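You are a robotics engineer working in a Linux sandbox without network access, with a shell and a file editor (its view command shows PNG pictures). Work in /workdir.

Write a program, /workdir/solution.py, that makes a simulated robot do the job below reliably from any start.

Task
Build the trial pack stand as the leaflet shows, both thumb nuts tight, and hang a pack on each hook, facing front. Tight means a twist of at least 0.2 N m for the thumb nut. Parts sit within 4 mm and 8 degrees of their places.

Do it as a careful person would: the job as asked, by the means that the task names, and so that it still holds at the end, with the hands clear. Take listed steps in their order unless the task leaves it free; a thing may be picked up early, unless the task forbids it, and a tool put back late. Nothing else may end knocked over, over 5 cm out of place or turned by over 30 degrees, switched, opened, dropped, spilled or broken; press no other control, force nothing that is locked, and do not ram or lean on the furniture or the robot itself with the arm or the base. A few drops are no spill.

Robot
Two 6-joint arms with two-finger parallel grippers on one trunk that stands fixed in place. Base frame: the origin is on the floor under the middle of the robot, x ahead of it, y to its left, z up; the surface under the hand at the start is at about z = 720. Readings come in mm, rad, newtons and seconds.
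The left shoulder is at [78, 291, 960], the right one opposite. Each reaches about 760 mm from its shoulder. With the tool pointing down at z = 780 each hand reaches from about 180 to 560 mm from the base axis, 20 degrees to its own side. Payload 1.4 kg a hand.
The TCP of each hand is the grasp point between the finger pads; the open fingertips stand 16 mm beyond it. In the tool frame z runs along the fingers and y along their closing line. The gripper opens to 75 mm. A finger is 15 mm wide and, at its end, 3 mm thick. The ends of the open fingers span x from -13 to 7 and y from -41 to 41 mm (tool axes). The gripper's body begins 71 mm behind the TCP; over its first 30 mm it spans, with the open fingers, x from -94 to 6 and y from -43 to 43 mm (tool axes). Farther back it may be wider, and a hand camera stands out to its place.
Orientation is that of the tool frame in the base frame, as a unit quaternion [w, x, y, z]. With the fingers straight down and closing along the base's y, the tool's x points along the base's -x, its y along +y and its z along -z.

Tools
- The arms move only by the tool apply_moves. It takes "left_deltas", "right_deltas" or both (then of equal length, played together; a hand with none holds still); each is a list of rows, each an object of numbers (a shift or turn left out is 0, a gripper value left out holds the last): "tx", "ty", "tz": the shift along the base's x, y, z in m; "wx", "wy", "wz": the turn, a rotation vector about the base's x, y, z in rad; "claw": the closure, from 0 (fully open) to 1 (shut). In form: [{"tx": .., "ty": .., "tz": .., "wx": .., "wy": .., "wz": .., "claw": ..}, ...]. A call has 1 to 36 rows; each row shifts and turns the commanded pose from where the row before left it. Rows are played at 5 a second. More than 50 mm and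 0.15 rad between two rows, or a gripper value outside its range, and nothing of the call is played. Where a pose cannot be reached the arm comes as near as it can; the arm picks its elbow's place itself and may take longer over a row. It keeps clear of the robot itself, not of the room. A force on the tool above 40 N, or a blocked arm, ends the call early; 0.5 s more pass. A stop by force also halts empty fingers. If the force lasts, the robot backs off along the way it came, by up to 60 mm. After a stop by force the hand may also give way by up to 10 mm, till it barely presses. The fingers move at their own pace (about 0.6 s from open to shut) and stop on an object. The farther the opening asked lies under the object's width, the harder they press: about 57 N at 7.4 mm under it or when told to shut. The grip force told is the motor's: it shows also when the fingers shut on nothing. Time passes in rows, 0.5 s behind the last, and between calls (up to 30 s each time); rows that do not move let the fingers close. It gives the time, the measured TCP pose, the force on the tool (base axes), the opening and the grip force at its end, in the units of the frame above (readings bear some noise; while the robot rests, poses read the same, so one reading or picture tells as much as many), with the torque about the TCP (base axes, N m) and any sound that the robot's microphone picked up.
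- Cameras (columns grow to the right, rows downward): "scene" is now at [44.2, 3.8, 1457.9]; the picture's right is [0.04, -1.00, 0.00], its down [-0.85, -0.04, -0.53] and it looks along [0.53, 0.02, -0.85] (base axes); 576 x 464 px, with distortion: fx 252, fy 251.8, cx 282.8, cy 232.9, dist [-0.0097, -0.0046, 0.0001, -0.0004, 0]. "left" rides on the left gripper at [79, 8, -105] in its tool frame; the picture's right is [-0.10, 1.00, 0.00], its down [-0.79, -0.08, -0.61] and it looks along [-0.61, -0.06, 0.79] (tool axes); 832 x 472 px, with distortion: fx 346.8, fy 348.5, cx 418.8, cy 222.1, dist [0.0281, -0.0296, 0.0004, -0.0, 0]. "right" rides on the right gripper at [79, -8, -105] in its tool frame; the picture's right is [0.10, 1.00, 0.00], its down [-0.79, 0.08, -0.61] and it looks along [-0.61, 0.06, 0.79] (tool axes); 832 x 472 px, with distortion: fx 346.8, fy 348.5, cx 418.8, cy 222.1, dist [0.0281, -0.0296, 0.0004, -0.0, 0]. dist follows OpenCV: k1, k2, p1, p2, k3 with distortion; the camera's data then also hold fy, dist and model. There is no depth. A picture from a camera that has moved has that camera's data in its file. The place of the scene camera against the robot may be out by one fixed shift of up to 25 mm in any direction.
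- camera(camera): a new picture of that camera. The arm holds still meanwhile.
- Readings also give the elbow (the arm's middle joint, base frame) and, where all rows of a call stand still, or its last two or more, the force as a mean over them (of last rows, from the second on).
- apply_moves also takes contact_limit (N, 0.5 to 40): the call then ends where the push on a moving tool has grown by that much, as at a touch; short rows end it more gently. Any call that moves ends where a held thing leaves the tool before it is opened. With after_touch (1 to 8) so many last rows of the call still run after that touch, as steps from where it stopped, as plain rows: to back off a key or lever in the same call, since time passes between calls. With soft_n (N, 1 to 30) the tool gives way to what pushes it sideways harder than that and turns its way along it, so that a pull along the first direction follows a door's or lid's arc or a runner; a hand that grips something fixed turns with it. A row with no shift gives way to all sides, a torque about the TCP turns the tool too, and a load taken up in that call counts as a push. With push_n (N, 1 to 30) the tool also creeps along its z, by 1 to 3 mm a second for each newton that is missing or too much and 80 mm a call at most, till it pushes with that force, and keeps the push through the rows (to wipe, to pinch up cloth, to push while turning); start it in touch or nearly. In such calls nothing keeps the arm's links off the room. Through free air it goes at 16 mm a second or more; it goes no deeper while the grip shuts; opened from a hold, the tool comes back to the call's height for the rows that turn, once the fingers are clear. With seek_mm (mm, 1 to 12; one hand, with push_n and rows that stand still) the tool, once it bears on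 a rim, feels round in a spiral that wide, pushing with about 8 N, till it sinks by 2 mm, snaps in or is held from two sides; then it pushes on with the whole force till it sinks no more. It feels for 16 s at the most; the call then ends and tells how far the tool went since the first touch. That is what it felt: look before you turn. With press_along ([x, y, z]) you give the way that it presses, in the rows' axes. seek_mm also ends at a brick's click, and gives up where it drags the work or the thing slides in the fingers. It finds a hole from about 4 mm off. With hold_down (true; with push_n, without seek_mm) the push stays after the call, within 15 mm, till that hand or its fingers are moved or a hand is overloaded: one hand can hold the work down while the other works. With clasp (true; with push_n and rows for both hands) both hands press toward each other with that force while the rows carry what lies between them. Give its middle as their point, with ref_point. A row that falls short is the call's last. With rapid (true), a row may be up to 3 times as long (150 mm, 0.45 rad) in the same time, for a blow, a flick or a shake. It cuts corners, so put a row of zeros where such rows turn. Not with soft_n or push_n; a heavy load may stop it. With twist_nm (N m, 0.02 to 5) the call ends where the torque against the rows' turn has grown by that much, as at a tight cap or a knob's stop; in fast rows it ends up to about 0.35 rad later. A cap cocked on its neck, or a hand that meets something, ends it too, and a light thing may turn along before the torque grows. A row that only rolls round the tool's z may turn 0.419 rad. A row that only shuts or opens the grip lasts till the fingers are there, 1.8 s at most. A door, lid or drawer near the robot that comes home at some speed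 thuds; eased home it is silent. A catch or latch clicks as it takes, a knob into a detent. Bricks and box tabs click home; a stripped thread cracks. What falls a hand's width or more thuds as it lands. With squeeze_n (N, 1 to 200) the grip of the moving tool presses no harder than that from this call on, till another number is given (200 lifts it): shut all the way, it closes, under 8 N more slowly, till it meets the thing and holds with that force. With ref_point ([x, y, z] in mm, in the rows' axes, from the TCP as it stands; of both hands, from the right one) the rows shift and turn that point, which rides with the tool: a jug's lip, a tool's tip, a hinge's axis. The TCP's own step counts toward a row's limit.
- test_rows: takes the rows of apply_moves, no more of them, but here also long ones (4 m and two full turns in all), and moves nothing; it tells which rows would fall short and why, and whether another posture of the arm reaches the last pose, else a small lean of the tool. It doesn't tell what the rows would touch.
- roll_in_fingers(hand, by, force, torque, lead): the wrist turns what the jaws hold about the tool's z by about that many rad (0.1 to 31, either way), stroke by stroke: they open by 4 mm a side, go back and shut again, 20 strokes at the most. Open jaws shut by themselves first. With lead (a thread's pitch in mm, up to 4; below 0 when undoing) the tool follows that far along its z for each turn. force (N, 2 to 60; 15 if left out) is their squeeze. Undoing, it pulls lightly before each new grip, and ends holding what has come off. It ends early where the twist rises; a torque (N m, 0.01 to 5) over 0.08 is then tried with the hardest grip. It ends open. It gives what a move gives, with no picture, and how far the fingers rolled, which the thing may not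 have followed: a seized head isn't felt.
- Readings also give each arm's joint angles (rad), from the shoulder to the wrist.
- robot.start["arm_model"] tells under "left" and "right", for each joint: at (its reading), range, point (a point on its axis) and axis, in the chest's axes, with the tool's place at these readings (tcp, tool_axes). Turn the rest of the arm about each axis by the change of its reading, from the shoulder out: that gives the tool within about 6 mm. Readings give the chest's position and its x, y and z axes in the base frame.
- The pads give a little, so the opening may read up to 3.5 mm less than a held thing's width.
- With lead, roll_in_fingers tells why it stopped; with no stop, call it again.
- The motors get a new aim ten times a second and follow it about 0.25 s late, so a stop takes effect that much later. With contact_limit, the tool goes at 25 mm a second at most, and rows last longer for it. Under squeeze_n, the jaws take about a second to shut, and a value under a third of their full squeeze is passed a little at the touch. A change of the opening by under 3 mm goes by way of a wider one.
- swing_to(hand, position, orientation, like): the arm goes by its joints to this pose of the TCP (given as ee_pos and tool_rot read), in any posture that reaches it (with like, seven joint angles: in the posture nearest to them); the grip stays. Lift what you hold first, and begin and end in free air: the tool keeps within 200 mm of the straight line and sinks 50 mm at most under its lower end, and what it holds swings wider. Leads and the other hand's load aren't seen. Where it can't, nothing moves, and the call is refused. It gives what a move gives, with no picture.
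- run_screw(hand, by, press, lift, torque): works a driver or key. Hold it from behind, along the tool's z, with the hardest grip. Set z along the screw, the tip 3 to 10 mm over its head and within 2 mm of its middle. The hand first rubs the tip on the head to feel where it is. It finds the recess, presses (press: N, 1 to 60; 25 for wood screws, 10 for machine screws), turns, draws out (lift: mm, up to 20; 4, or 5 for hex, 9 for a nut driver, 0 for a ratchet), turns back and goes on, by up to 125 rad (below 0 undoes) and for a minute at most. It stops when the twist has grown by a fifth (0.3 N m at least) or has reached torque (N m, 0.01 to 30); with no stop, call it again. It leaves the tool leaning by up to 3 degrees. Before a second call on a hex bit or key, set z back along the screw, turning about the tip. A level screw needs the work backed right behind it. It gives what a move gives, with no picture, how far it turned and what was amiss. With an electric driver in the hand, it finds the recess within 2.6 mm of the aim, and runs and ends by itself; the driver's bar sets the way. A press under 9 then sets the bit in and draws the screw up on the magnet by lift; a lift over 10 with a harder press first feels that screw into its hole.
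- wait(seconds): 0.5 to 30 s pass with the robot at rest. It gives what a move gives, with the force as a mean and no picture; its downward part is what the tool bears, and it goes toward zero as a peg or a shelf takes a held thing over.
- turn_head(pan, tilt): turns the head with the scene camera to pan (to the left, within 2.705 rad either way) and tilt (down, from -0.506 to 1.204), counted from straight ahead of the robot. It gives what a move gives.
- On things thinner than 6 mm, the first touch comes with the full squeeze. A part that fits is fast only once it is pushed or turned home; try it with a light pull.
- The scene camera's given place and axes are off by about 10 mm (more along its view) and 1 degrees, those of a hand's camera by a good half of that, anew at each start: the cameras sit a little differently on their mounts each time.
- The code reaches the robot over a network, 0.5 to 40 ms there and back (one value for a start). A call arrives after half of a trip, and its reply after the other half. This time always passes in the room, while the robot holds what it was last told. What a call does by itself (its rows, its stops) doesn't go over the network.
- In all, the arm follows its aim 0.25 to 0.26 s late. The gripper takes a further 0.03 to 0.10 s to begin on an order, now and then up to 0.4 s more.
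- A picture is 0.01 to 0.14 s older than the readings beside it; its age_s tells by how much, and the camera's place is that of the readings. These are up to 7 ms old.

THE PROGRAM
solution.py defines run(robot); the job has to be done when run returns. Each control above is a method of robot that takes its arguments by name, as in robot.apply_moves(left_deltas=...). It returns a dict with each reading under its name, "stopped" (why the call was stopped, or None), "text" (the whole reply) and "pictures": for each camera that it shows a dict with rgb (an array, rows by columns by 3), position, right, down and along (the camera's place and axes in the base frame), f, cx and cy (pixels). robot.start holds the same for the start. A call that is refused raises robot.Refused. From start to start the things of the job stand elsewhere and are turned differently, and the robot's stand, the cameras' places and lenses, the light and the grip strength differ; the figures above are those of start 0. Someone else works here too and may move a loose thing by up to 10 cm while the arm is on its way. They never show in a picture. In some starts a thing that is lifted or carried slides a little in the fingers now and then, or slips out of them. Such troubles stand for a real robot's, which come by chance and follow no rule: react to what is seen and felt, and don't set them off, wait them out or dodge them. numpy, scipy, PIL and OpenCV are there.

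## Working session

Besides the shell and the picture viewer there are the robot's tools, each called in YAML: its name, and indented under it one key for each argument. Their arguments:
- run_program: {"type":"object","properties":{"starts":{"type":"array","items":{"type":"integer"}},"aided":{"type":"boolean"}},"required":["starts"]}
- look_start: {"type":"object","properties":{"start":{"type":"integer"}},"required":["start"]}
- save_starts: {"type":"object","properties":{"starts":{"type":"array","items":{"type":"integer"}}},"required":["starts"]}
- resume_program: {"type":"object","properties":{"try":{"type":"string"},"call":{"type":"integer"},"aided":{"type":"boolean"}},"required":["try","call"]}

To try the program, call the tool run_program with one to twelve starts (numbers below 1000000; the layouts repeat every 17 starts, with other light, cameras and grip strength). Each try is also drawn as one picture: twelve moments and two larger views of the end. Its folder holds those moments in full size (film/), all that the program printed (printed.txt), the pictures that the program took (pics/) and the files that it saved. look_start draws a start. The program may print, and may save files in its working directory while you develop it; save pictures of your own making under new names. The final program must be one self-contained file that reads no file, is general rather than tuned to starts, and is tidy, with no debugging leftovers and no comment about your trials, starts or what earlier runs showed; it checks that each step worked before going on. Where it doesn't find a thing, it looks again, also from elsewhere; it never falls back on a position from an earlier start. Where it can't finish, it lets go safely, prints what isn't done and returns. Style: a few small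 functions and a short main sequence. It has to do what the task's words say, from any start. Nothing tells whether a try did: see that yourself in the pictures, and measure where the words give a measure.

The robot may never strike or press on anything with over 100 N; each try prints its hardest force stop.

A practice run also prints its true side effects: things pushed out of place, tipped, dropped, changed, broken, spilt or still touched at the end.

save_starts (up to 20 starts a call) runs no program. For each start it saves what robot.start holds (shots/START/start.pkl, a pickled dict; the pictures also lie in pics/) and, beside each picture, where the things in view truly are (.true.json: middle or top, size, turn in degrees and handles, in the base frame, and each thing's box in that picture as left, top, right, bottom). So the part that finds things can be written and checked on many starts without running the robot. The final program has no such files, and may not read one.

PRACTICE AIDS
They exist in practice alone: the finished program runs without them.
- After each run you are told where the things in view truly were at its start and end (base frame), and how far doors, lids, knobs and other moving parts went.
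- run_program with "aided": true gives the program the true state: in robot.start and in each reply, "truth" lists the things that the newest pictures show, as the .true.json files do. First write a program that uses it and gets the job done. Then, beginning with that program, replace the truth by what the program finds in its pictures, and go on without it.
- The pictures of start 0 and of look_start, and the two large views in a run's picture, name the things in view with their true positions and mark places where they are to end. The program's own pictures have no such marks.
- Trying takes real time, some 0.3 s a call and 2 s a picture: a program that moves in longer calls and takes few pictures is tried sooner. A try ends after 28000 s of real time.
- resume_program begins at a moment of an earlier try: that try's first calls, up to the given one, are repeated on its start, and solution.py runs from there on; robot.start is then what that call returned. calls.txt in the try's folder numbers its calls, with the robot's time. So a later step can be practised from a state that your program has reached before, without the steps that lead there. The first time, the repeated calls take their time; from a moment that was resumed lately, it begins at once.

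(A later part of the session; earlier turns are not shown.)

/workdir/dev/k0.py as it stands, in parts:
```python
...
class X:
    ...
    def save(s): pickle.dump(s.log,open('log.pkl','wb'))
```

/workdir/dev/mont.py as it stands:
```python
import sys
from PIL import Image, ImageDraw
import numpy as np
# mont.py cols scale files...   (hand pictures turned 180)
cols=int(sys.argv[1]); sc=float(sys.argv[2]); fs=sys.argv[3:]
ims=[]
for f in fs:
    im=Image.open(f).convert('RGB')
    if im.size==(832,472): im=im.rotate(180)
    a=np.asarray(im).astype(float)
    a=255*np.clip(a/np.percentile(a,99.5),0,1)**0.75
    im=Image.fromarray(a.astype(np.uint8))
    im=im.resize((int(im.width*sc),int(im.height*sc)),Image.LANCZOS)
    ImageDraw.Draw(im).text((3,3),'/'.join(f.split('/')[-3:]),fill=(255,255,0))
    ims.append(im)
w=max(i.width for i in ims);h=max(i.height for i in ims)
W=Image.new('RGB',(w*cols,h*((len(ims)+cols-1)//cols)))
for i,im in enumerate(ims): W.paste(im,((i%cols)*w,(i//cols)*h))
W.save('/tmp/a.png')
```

run_program:
  starts: [9,10,11,12,13,14,15,16]
  aided: true

```text
start 9: the program ran to its end; ended at 40 s after 32 calls; force stops 0; side effects: none; picture: runs/009_start9/film.png
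truly, at the start (base frame, mm): stand base middle [544.0, 116.0, 739.0], turned -102.0 degrees; stand post middle [522.0, -89.0, 809.0], turned -79.0 degrees; stand post middle [537.0, -168.0, 809.0], turned -79.0 degrees; crossbar middle [315.0, 39.0, 731.0], turned -81.0 degrees; display hook middle [395.0, -65.0, 731.0], turned 40.0 degrees; vitamin d pack middle [263.0, 409.0, 767.0], turned -119.0 degrees; display hook middle [437.0, -146.0, 755.0], turned -79.0 degrees; probiotic pack middle [305.0, 240.0, 767.0], turned -90.0 degrees; display hook middle [447.0, -197.0, 755.0], turned -79.0 degrees; melatonin pack middle [373.0, 319.0, 767.0], turned 48.0 degrees; thumb nut middle [240.0, 327.0, 728.0], turned -22.0 degrees; thumb nut middle [243.0, 115.0, 728.0], turned 99.0 degrees; turmeric bottle middle [365.0, -425.0, 763.0], turned -65.0 degrees; cranberry bottle middle [455.0, -425.0, 762.0], turned -98.0 degrees; magnesium bottle middle [275.0, -425.0, 764.0], turned -80.0 degrees; ginkgo bottle middle [405.0, -340.0, 761.0], turned -90.0 degrees
truly, at the end (base frame, mm): stand base middle [544.0, 116.0, 739.0], turned -102.0 degrees; stand post middle [522.0, -89.0, 809.0], turned -79.0 degrees; stand post middle [537.0, -168.0, 809.0], turned -79.0 degrees; crossbar middle [315.0, 39.0, 731.0], turned -81.0 degrees; display hook middle [395.0, -65.0, 731.0], turned 40.0 degrees; vitamin d pack middle [263.0, 409.0, 767.0], turned -119.0 degrees; display hook middle [437.0, -146.0, 755.0], turned -79.0 degrees; probiotic pack middle [305.0, 240.0, 767.0], turned -90.0 degrees; display hook middle [447.0, -197.0, 755.0], turned -79.0 degrees; melatonin pack middle [373.0, 319.0, 767.0], turned 48.0 degrees; thumb nut middle [240.0, 327.0, 728.0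], turned -22.0 degrees; thumb nut middle [243.0, 115.0, 728.0], turned 99.0 degrees; magnesium bottle middle [275.0, -425.0, 764.0], turned -80.0 degrees; brown carton left bottom flap middle [295.0, -580.0, 728.0], turned to 0.0 degrees (shut 90.0, open 0.0); brown carton front bottom flap middle [291.0, -610.0, 722.0], turned to 0.0 degrees (shut 90.0, open 0.0); biotin bottle middle [305.0, -340.0, 758.0], turned -105.0 degrees
truly, parts that move: brown carton left bottom flap turns from 90 (shut) to 0 (open) degrees: 0 at the start, 0 to 0 on the way, 0 at the end; brown carton front bottom flap turns from 90 (shut) to 0 (open) degrees: 0 at the start, 0 to 0 on the way, 0 at the end

start 10: the program ran to its end; ended at 42 s after 32 calls; force stops 0; side effects: none; picture: runs/009_start10/film.png
truly, at the start (base frame, mm): stand base middle [446.0, 56.0, 739.0], turned 76.0 degrees; stand post middle [389.0, -181.0, 809.0], turned -104.0 degrees; stand post middle [370.0, -259.0, 809.0], turned -104.0 degrees; crossbar middle [268.0, 68.0, 731.0], turned -89.0 degrees; display hook middle [301.0, -147.0, 755.0], turned -104.0 degrees; vitamin d pack middle [352.0, 393.0, 767.0], turned -40.0 degrees; display hook middle [289.0, -197.0, 755.0], turned -104.0 degrees; probiotic pack middle [184.0, 240.0, 767.0], turned -118.0 degrees; display hook middle [276.0, -248.0, 755.0], turned -104.0 degrees; melatonin pack middle [433.0, 268.0, 767.0], turned -106.0 degrees; thumb nut middle [318.0, 160.0, 728.0], turned -170.0 degrees; thumb nut middle [197.0, -55.0, 728.0], turned 65.0 degrees; parts holder middle [322.0, -205.0, 742.0], turned -104.0 degrees; biotin bottle middle [255.0, -390.0, 758.0], turned -105.0 degrees; ginkgo bottle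 middle [355.0, -390.0, 761.0], turned -90.0 degrees; leaflet middle [678.0, 64.0, 853.0], turned -89.0 degrees
truly, at the end (base frame, mm): stand base middle [446.0, 56.0, 739.0], turned 76.0 degrees; stand post middle [389.0, -181.0, 809.0], turned -104.0 degrees; stand post middle [370.0, -259.0, 809.0], turned -104.0 degrees; crossbar middle [268.0, 68.0, 731.0], turned -89.0 degrees; display hook middle [301.0, -147.0, 755.0], turned -104.0 degrees; vitamin d pack middle [352.0, 393.0, 767.0], turned -40.0 degrees; display hook middle [289.0, -197.0, 755.0], turned -104.0 degrees; probiotic pack middle [184.0, 240.0, 767.0], turned -118.0 degrees; display hook middle [276.0, -248.0, 755.0], turned -104.0 degrees; melatonin pack middle [433.0, 268.0, 767.0], turned -106.0 degrees; thumb nut middle [318.0, 160.0, 728.0], turned -170.0 degrees; thumb nut middle [197.0, -55.0, 728.0], turned 65.0 degrees; magnesium bottle middle [225.0, -475.0, 764.0], turned -80.0 degrees; biotin bottle middle [255.0, -390.0, 758.0], turned -105.0 degrees; turmeric bottle middle [315.0, -475.0, 763.0], turned -65.0 degrees; brown carton left bottom flap middle [245.0, -630.0, 728.0], turned to 0.0 degrees (shut 90.0, open 0.0)
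truly, parts that move: brown carton left bottom flap turns from 90 (shut) to 0 (open) degrees: 0 at the start, 0 to 0 on the way, 0 at the end

start 11: the program ran to its end; ended at 43 s after 32 calls; force stops 0; side effects: none; picture: runs/009_start11/film.png
truly, at the start (base frame, mm): stand base middle [473.0, 30.0, 739.0], turned 64.0 degrees; stand post middle [495.0, -220.0, 809.0], turned -72.0 degrees; stand post middle [519.0, -296.0, 809.0], turned -72.0 degrees; crossbar middle [320.0, -11.0, 731.0], turned -90.0 degrees; display hook middle [402.0, -237.0, 755.0], turned -72.0 degrees; vitamin d pack middle [356.0, 326.0, 767.0], turned -63.0 degrees; display hook middle [403.0, -287.0, 740.0], turned -99.0 degrees; probiotic pack middle [360.0, 228.0, 767.0], turned -125.0 degrees; display hook middle [434.0, -336.0, 755.0], turned -72.0 degrees; melatonin pack middle [522.0, 237.0, 767.0], turned 101.0 degrees; thumb nut middle [249.0, 3.0, 728.0], turned 21.0 degrees; thumb nut middle [238.0, -62.0, 728.0], turned -125.0 degrees; parts holder middle [450.0, -276.0, 742.0], turned -72.0 degrees; biotin bottle middle [305.0, -440.0, 758.0], turned -105.0 degrees; ginkgo bottle middle [405.0, -440.0, 761.0], turned -90.0 degrees
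truly, at the end (base frame, mm): stand base middle [473.0, 30.0, 739.0], turned 64.0 degrees; stand post middle [495.0, -220.0, 809.0], turned -72.0 degrees; stand post middle [519.0, -296.0, 809.0], turned -72.0 degrees; crossbar middle [320.0, -11.0, 731.0], turned -90.0 degrees; display hook middle [402.0, -237.0, 755.0], turned -72.0 degrees; vitamin d pack middle [356.0, 326.0, 767.0], turned -63.0 degrees; display hook middle [403.0, -287.0, 740.0], turned -99.0 degrees; probiotic pack middle [360.0, 228.0, 767.0], turned -125.0 degrees; display hook middle [434.0, -336.0, 755.0], turned -72.0 degrees; melatonin pack middle [522.0, 237.0, 767.0], turned 101.0 degrees; thumb nut middle [249.0, 3.0, 728.0], turned 21.0 degrees; thumb nut middle [238.0, -62.0, 728.0], turned -125.0 degrees; magnesium bottle middle [275.0, -525.0, 764.0], turned -80.0 degrees; biotin bottle middle [305.0, -440.0, 758.0], turned -105.0 degrees; turmeric bottle middle [365.0, -525.0, 763.0], turned -65.0 degrees; brown carton left bottom flap middle [295.0, -680.0, 728.0], turned to 0.0 degrees (shut 90.0, open 0.0)
truly, parts that move: brown carton left bottom flap turns from 90 (shut) to 0 (open) degrees: 0 at the start, 0 to 0 on the way, 0 at the end

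start 12: the program ran to its end; ended at 43 s after 32 calls; force stops 0; side effects: none; picture: runs/009_start12/film.png
truly, at the start (base frame, mm): stand base middle [554.0, 92.0, 739.0], turned -66.0 degrees; stand post middle [541.0, -153.0, 809.0], turned -103.0 degrees; stand post middle [523.0, -231.0, 809.0], turned -103.0 degrees; crossbar middle [388.0, 80.0, 731.0], turned 96.0 degrees; display hook middle [453.0, -120.0, 755.0], turned -103.0 degrees; vitamin d pack middle [510.0, 364.0, 767.0], turned 80.0 degrees; display hook middle [441.0, -171.0, 755.0], turned -103.0 degrees; probiotic pack middle [307.0, 201.0, 767.0], turned -69.0 degrees; display hook middle [429.0, -222.0, 755.0], turned -103.0 degrees; melatonin pack middle [466.0, 297.0, 767.0], turned 2.0 degrees; thumb nut middle [397.0, 263.0, 728.0], turned 102.0 degrees; thumb nut middle [324.0, -33.0, 728.0], turned 104.0 degrees; parts holder middle [474.0, -179.0, 742.0], turned -103.0 degrees; biotin bottle middle [355.0, -390.0, 758.0], turned -105.0 degrees
truly, at the end (base frame, mm): stand base middle [554.0, 92.0, 739.0], turned -66.0 degrees; stand post middle [541.0, -153.0, 809.0], turned -103.0 degrees; stand post middle [523.0, -231.0, 809.0], turned -103.0 degrees; crossbar middle [388.0, 80.0, 731.0], turned 96.0 degrees; display hook middle [453.0, -120.0, 755.0], turned -103.0 degrees; vitamin d pack middle [510.0, 364.0, 767.0], turned 80.0 degrees; display hook middle [441.0, -171.0, 755.0], turned -103.0 degrees; probiotic pack middle [307.0, 201.0, 767.0], turned -69.0 degrees; display hook middle [429.0, -222.0, 755.0], turned -103.0 degrees; melatonin pack middle [466.0, 297.0, 767.0], turned 2.0 degrees; thumb nut middle [397.0, 263.0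, 728.0], turned 102.0 degrees; thumb nut middle [324.0, -33.0, 728.0], turned 104.0 degrees; magnesium bottle middle [325.0, -475.0, 764.0], turned -80.0 degrees; biotin bottle middle [355.0, -390.0, 758.0], turned -105.0 degrees; brown carton left bottom flap middle [345.0, -630.0, 728.0], turned to 0.0 degrees (shut 90.0, open 0.0); turmeric bottle middle [415.0, -475.0, 763.0], turned -65.0 degrees
truly, parts that move: brown carton left bottom flap turns from 90 (shut) to 0 (open) degrees: 0 at the start, 0 to 0 on the way, 0 at the end

start 13: the program ran to its end; ended at 41 s after 32 calls; force stops 0; side effects: none; picture: runs/009_start13/film.png
truly, at the start (base frame, mm): stand base middle [553.0, 88.0, 739.0], turned -114.0 degrees; stand post middle [651.0, -196.0, 809.0], turned -104.0 degrees; stand post middle [632.0, -274.0, 809.0], turned -104.0 degrees; crossbar middle [397.0, 107.0, 731.0], turned -92.0 degrees; display hook middle [563.0, -163.0, 755.0], turned -104.0 degrees; vitamin d pack middle [507.0, 368.0, 767.0], turned -83.0 degrees; display hook middle [551.0, -213.0, 755.0], turned -104.0 degrees; probiotic pack middle [305.0, 268.0, 767.0], turned -114.0 degrees; display hook middle [538.0, -264.0, 755.0], turned -104.0 degrees; melatonin pack middle [354.0, 247.0, 767.0], turned -79.0 degrees; thumb nut middle [306.0, 36.0, 728.0], turned 60.0 degrees; thumb nut middle [297.0, -110.0, 728.0], turned 154.0 degrees; magnesium bottle middle [325.0, -475.0, 764.0], turned -80.0 degrees; biotin bottle middle [355.0, -390.0, 758.0], turned -105.0 degrees; turmeric bottle middle [415.0, -475.0, 763.0], turned -65.0 degrees; ginkgo bottle middle [455.0, -390.0, 761.0], turned -90.0 degrees
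truly, at the end (base frame, mm): stand base middle [553.0, 88.0, 739.0], turned -114.0 degrees; stand post middle [651.0, -196.0, 809.0], turned -104.0 degrees; stand post middle [632.0, -274.0, 809.0], turned -104.0 degrees; crossbar middle [397.0, 107.0, 731.0], turned -92.0 degrees; display hook middle [563.0, -163.0, 755.0], turned -104.0 degrees; vitamin d pack middle [507.0, 368.0, 767.0], turned -83.0 degrees; display hook middle [551.0, -213.0, 755.0], turned -104.0 degrees; probiotic pack middle [305.0, 268.0, 767.0], turned -114.0 degrees; display hook middle [538.0, -264.0, 755.0], turned -104.0 degrees; melatonin pack middle [354.0, 247.0, 767.0], turned -79.0 degrees; thumb nut middle [306.0, 36.0, 728.0], turned 60.0 degrees; thumb nut middle [297.0, -110.0, 728.0], turned 154.0 degrees; magnesium bottle middle [325.0, -475.0, 764.0], turned -80.0 degrees; biotin bottle middle [355.0, -390.0, 758.0], turned -105.0 degrees; brown carton left bottom flap middle [345.0, -630.0, 728.0], turned to 0.0 degrees (shut 90.0, open 0.0); turmeric bottle middle [415.0, -475.0, 763.0], turned -65.0 degrees
truly, parts that move: brown carton left bottom flap turns from 90 (shut) to 0 (open) degrees: 0 at the start, 0 to 0 on the way, 0 at the end

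start 14: the program ran to its end; ended at 42 s after 32 calls; force stops 0; side effects: none; picture: runs/009_start14/film.png
truly, at the start (base frame, mm): stand base middle [530.0, 11.0, 739.0], turned 98.0 degrees; stand post middle [521.0, -270.0, 809.0], turned -115.0 degrees; stand post middle [488.0, -343.0, 809.0], turned -115.0 degrees; crossbar middle [380.0, -4.0, 731.0], turned 84.0 degrees; display hook middle [441.0, -221.0, 755.0], turned -115.0 degrees; vitamin d pack middle [302.0, 285.0, 767.0], turned 169.0 degrees; display hook middle [420.0, -268.0, 755.0], turned -115.0 degrees; probiotic pack middle [419.0, 284.0, 767.0], turned -64.0 degrees; display hook middle [398.0, -315.0, 755.0], turned -115.0 degrees; melatonin pack middle [488.0, 205.0, 767.0], turned -66.0 degrees; thumb nut middle [392.0, 182.0, 728.0], turned 18.0 degrees; thumb nut middle [272.0, -154.0, 728.0], turned -80.0 degrees; magnesium bottle middle [275.0, -525.0, 764.0], turned -80.0 degrees; biotin bottle middle [305.0, -440.0, 758.0], turned -105.0 degrees; turmeric bottle middle [365.0, -525.0, 763.0], turned -65.0 degrees; ginkgo bottle middle [405.0, -440.0, 761.0], turned -90.0 degrees
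truly, at the end (base frame, mm): stand base middle [530.0, 11.0, 739.0], turned 98.0 degrees; stand post middle [521.0, -270.0, 809.0], turned -115.0 degrees; stand post middle [488.0, -343.0, 809.0], turned -115.0 degrees; crossbar middle [380.0, -4.0, 731.0], turned 84.0 degrees; display hook middle [441.0, -221.0, 755.0], turned -115.0 degrees; vitamin d pack middle [302.0, 285.0, 767.0], turned 169.0 degrees; display hook middle [420.0, -268.0, 755.0], turned -115.0 degrees; probiotic pack middle [419.0, 284.0, 767.0], turned -64.0 degrees; display hook middle [398.0, -315.0, 755.0], turned -115.0 degrees; melatonin pack middle [488.0, 205.0, 767.0], turned -66.0 degrees; thumb nut middle [392.0, 182.0, 728.0], turned 18.0 degrees; thumb nut middle [272.0, -154.0, 728.0], turned -80.0 degrees; magnesium bottle middle [275.0, -525.0, 764.0], turned -80.0 degrees; biotin bottle middle [305.0, -440.0, 758.0], turned -105.0 degrees; turmeric bottle middle [365.0, -525.0, 763.0], turned -65.0 degrees; brown carton left bottom flap middle [295.0, -680.0, 728.0], turned to 0.0 degrees (shut 90.0, open 0.0)
truly, parts that move: brown carton left bottom flap turns from 90 (shut) to 0 (open) degrees: 0 at the start, 0 to 0 on the way, 0 at the end

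start 15: the program ran to its end; ended at 42 s after 32 calls; force stops 0; side effects: none; picture: runs/009_start15/film.png
truly, at the start (base frame, mm): stand base middle [608.0, -3.0, 739.0], turned -178.0 degrees; stand post middle [625.0, -197.0, 809.0], turned -99.0 degrees; stand post middle [613.0, -276.0, 809.0], turned -99.0 degrees; crossbar middle [434.0, -33.0, 731.0], turned -88.0 degrees; display hook middle [535.0, -170.0, 755.0], turned -99.0 degrees; vitamin d pack middle [355.0, 305.0, 767.0], turned -147.0 degrees; display hook middle [527.0, -222.0, 755.0], turned -99.0 degrees; probiotic pack middle [361.0, 229.0, 767.0], turned -131.0 degrees; display hook middle [518.0, -273.0, 755.0], turned -99.0 degrees; melatonin pack middle [513.0, 260.0, 767.0], turned -60.0 degrees; thumb nut middle [437.0, 239.0, 728.0], turned -24.0 degrees; thumb nut middle [351.0, 71.0, 728.0], turned -43.0 degrees; magnesium bottle middle [375.0, -475.0, 764.0], turned -80.0 degrees; biotin bottle middle [405.0, -390.0, 758.0], turned -105.0 degrees; turmeric bottle middle [465.0, -475.0, 763.0], turned -65.0 degrees; brown carton left bottom flap middle [395.0, -630.0, 728.0], turned to 0.0 degrees (shut 90.0, open 0.0)
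truly, at the end (base frame, mm): stand base middle [608.0, -3.0, 739.0], turned -178.0 degrees; stand post middle [625.0, -197.0, 809.0], turned -99.0 degrees; stand post middle [613.0, -276.0, 809.0], turned -99.0 degrees; crossbar middle [434.0, -33.0, 731.0], turned -88.0 degrees; display hook middle [535.0, -170.0, 755.0], turned -99.0 degrees; vitamin d pack middle [355.0, 305.0, 767.0], turned -147.0 degrees; display hook middle [527.0, -222.0, 755.0], turned -99.0 degrees; probiotic pack middle [361.0, 229.0, 767.0], turned -131.0 degrees; display hook middle [518.0, -273.0, 755.0], turned -99.0 degrees; melatonin pack middle [513.0, 260.0, 767.0], turned -60.0 degrees; thumb nut middle [437.0, 239.0, 728.0], turned -24.0 degrees; thumb nut middle [351.0, 71.0, 728.0], turned -43.0 degrees; magnesium bottle middle [375.0, -475.0, 764.0], turned -80.0 degrees; biotin bottle middle [405.0, -390.0, 758.0], turned -105.0 degrees; brown carton left bottom flap middle [395.0, -630.0, 728.0], turned to 0.0 degrees (shut 90.0, open 0.0); brown carton front bottom flap middle [391.0, -660.0, 722.0], turned to 0.0 degrees (shut 90.0, open 0.0)
truly, parts that move: brown carton left bottom flap turns from 90 (shut) to 0 (open) degrees: 0 at the start, 0 to 0 on the way, 0 at the end; brown carton front bottom flap turns from 90 (shut) to 0 (open) degrees: 0 at the start, 0 to 0 on the way, 0 at the end

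start 16: the program ran to its end; ended at 42 s after 32 calls; force stops 0; side effects: none; picture: runs/009_start16/film.png
truly, at the start (base frame, mm): stand base middle [491.0, 66.0, 739.0], turned -116.0 degrees; stand post middle [525.0, -186.0, 809.0], turned -104.0 degrees; stand post middle [506.0, -263.0, 809.0], turned -104.0 degrees; crossbar middle [323.0, 79.0, 731.0], turned -84.0 degrees; display hook middle [437.0, -152.0, 755.0], turned -104.0 degrees; vitamin d pack middle [396.0, 267.0, 767.0], turned 40.0 degrees; display hook middle [425.0, -202.0, 755.0], turned -104.0 degrees; probiotic pack middle [328.0, 263.0, 767.0], turned -104.0 degrees; display hook middle [412.0, -253.0, 755.0], turned -104.0 degrees; melatonin pack middle [498.0, 278.0, 767.0], turned -78.0 degrees; thumb nut middle [268.0, 158.0, 728.0], turned 10.0 degrees; thumb nut middle [265.0, 27.0, 728.0], turned 4.0 degrees; turmeric bottle middle [365.0, -475.0, 763.0], turned -65.0 degrees; magnesium bottle middle [275.0, -475.0, 764.0], turned -80.0 degrees; cranberry bottle middle [455.0, -475.0, 762.0], turned -98.0 degrees; ginkgo bottle middle [405.0, -390.0, 761.0], turned -90.0 degrees
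truly, at the end (base frame, mm): stand base middle [491.0, 66.0, 739.0], turned -116.0 degrees; stand post middle [525.0, -186.0, 809.0], turned -104.0 degrees; stand post middle [506.0, -263.0, 809.0], turned -104.0 degrees; crossbar middle [323.0, 79.0, 731.0], turned -84.0 degrees; display hook middle [437.0, -152.0, 755.0], turned -104.0 degrees; vitamin d pack middle [396.0, 267.0, 767.0], turned 40.0 degrees; display hook middle [425.0, -202.0, 755.0], turned -104.0 degrees; probiotic pack middle [328.0, 263.0, 767.0], turned -104.0 degrees; display hook middle [412.0, -253.0, 755.0], turned -104.0 degrees; melatonin pack middle [498.0, 278.0, 767.0], turned -78.0 degrees; thumb nut middle [268.0, 158.0, 728.0], turned 10.0 degrees; thumb nut middle [265.0, 27.0, 728.0], turned 4.0 degrees; magnesium bottle middle [275.0, -475.0, 764.0], turned -80.0 degrees; biotin bottle middle [305.0, -390.0, 758.0], turned -105.0 degrees; turmeric bottle middle [365.0, -475.0, 763.0], turned -65.0 degrees; brown carton left bottom flap middle [295.0, -630.0, 728.0], turned to 0.0 degrees (shut 90.0, open 0.0)
truly, parts that move: brown carton left bottom flap turns from 90 (shut) to 0 (open) degrees: 0 at the start, 0 to 0 on the way, 0 at the end
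```

```bash
cd /workdir; ls runs | tr '\n' ' '; python dev/mont.py 3 0.66 runs/009_start11/pics/0{09,11,13,15,17,19}_left.png runs/009_start11/pics/0{22,24,26,28,30,32}_right.png 2>&1 | tail -1; ls runs/009_start11/pics/*.png | tr '\n' ' '; du -sh runs; df -h /workdir | tail -1
```

```text
002_start1 003_start1 004_start1 004_start8 005_start13 006_start1 007_start1 008_start0 008_start1 008_start2 008_start3 008_start4 008_start5 008_start6 008_start7 008_start8 009_start10 009_start11 009_start12 009_start13 009_start14 009_start15 009_start16 009_start9 FileNotFoundError: [Errno 2] No such file or directory: 'runs/009_start11/pics/009_left.png'
runs/009_start11/pics/000_left.png runs/009_start11/pics/000_right.png runs/009_start11/pics/000_scene.png runs/009_start11/pics/008_scene.png runs/009_start11/pics/010_left.png runs/009_start11/pics/012_left.png runs/009_start11/pics/015_left.png runs/009_start11/pics/017_left.png runs/009_start11/pics/019_left.png runs/009_start11/pics/021_left.png runs/009_start11/pics/025_right.png runs/009_start11/pics/027_right.png runs/009_start11/pics/030_right.png runs/009_start11/pics/032_right.png runs/009_start11/pics/034_right.png runs/009_start11/pics/036_right.png 818M	runs
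/dev/vda        252G  2.3G   79G   3% /
```

```bash
cd /workdir; python dev/mont.py 3 0.66 runs/009_start11/pics/0[123]*.png; python - <<'E'
from PIL import Image
import numpy as np,pickle,glob
ims=[]
for s in (0,5,7,9,10,11):
    L=pickle.load(open(glob.glob(f'runs/00[89]_start{s}/log.pkl')[0],'rb'));ims.append(np.array(Image.fromarray(L[1]['pic']['rgb'][70:350,60:500]).resize((770,490),Image.BICUBIC)))
W=np.vstack([np.hstack(ims[k:k+2]) for k in(0,2,4)]);Image.fromarray(W).save('/tmp/b.png')
E
```

```text
(no output)
```

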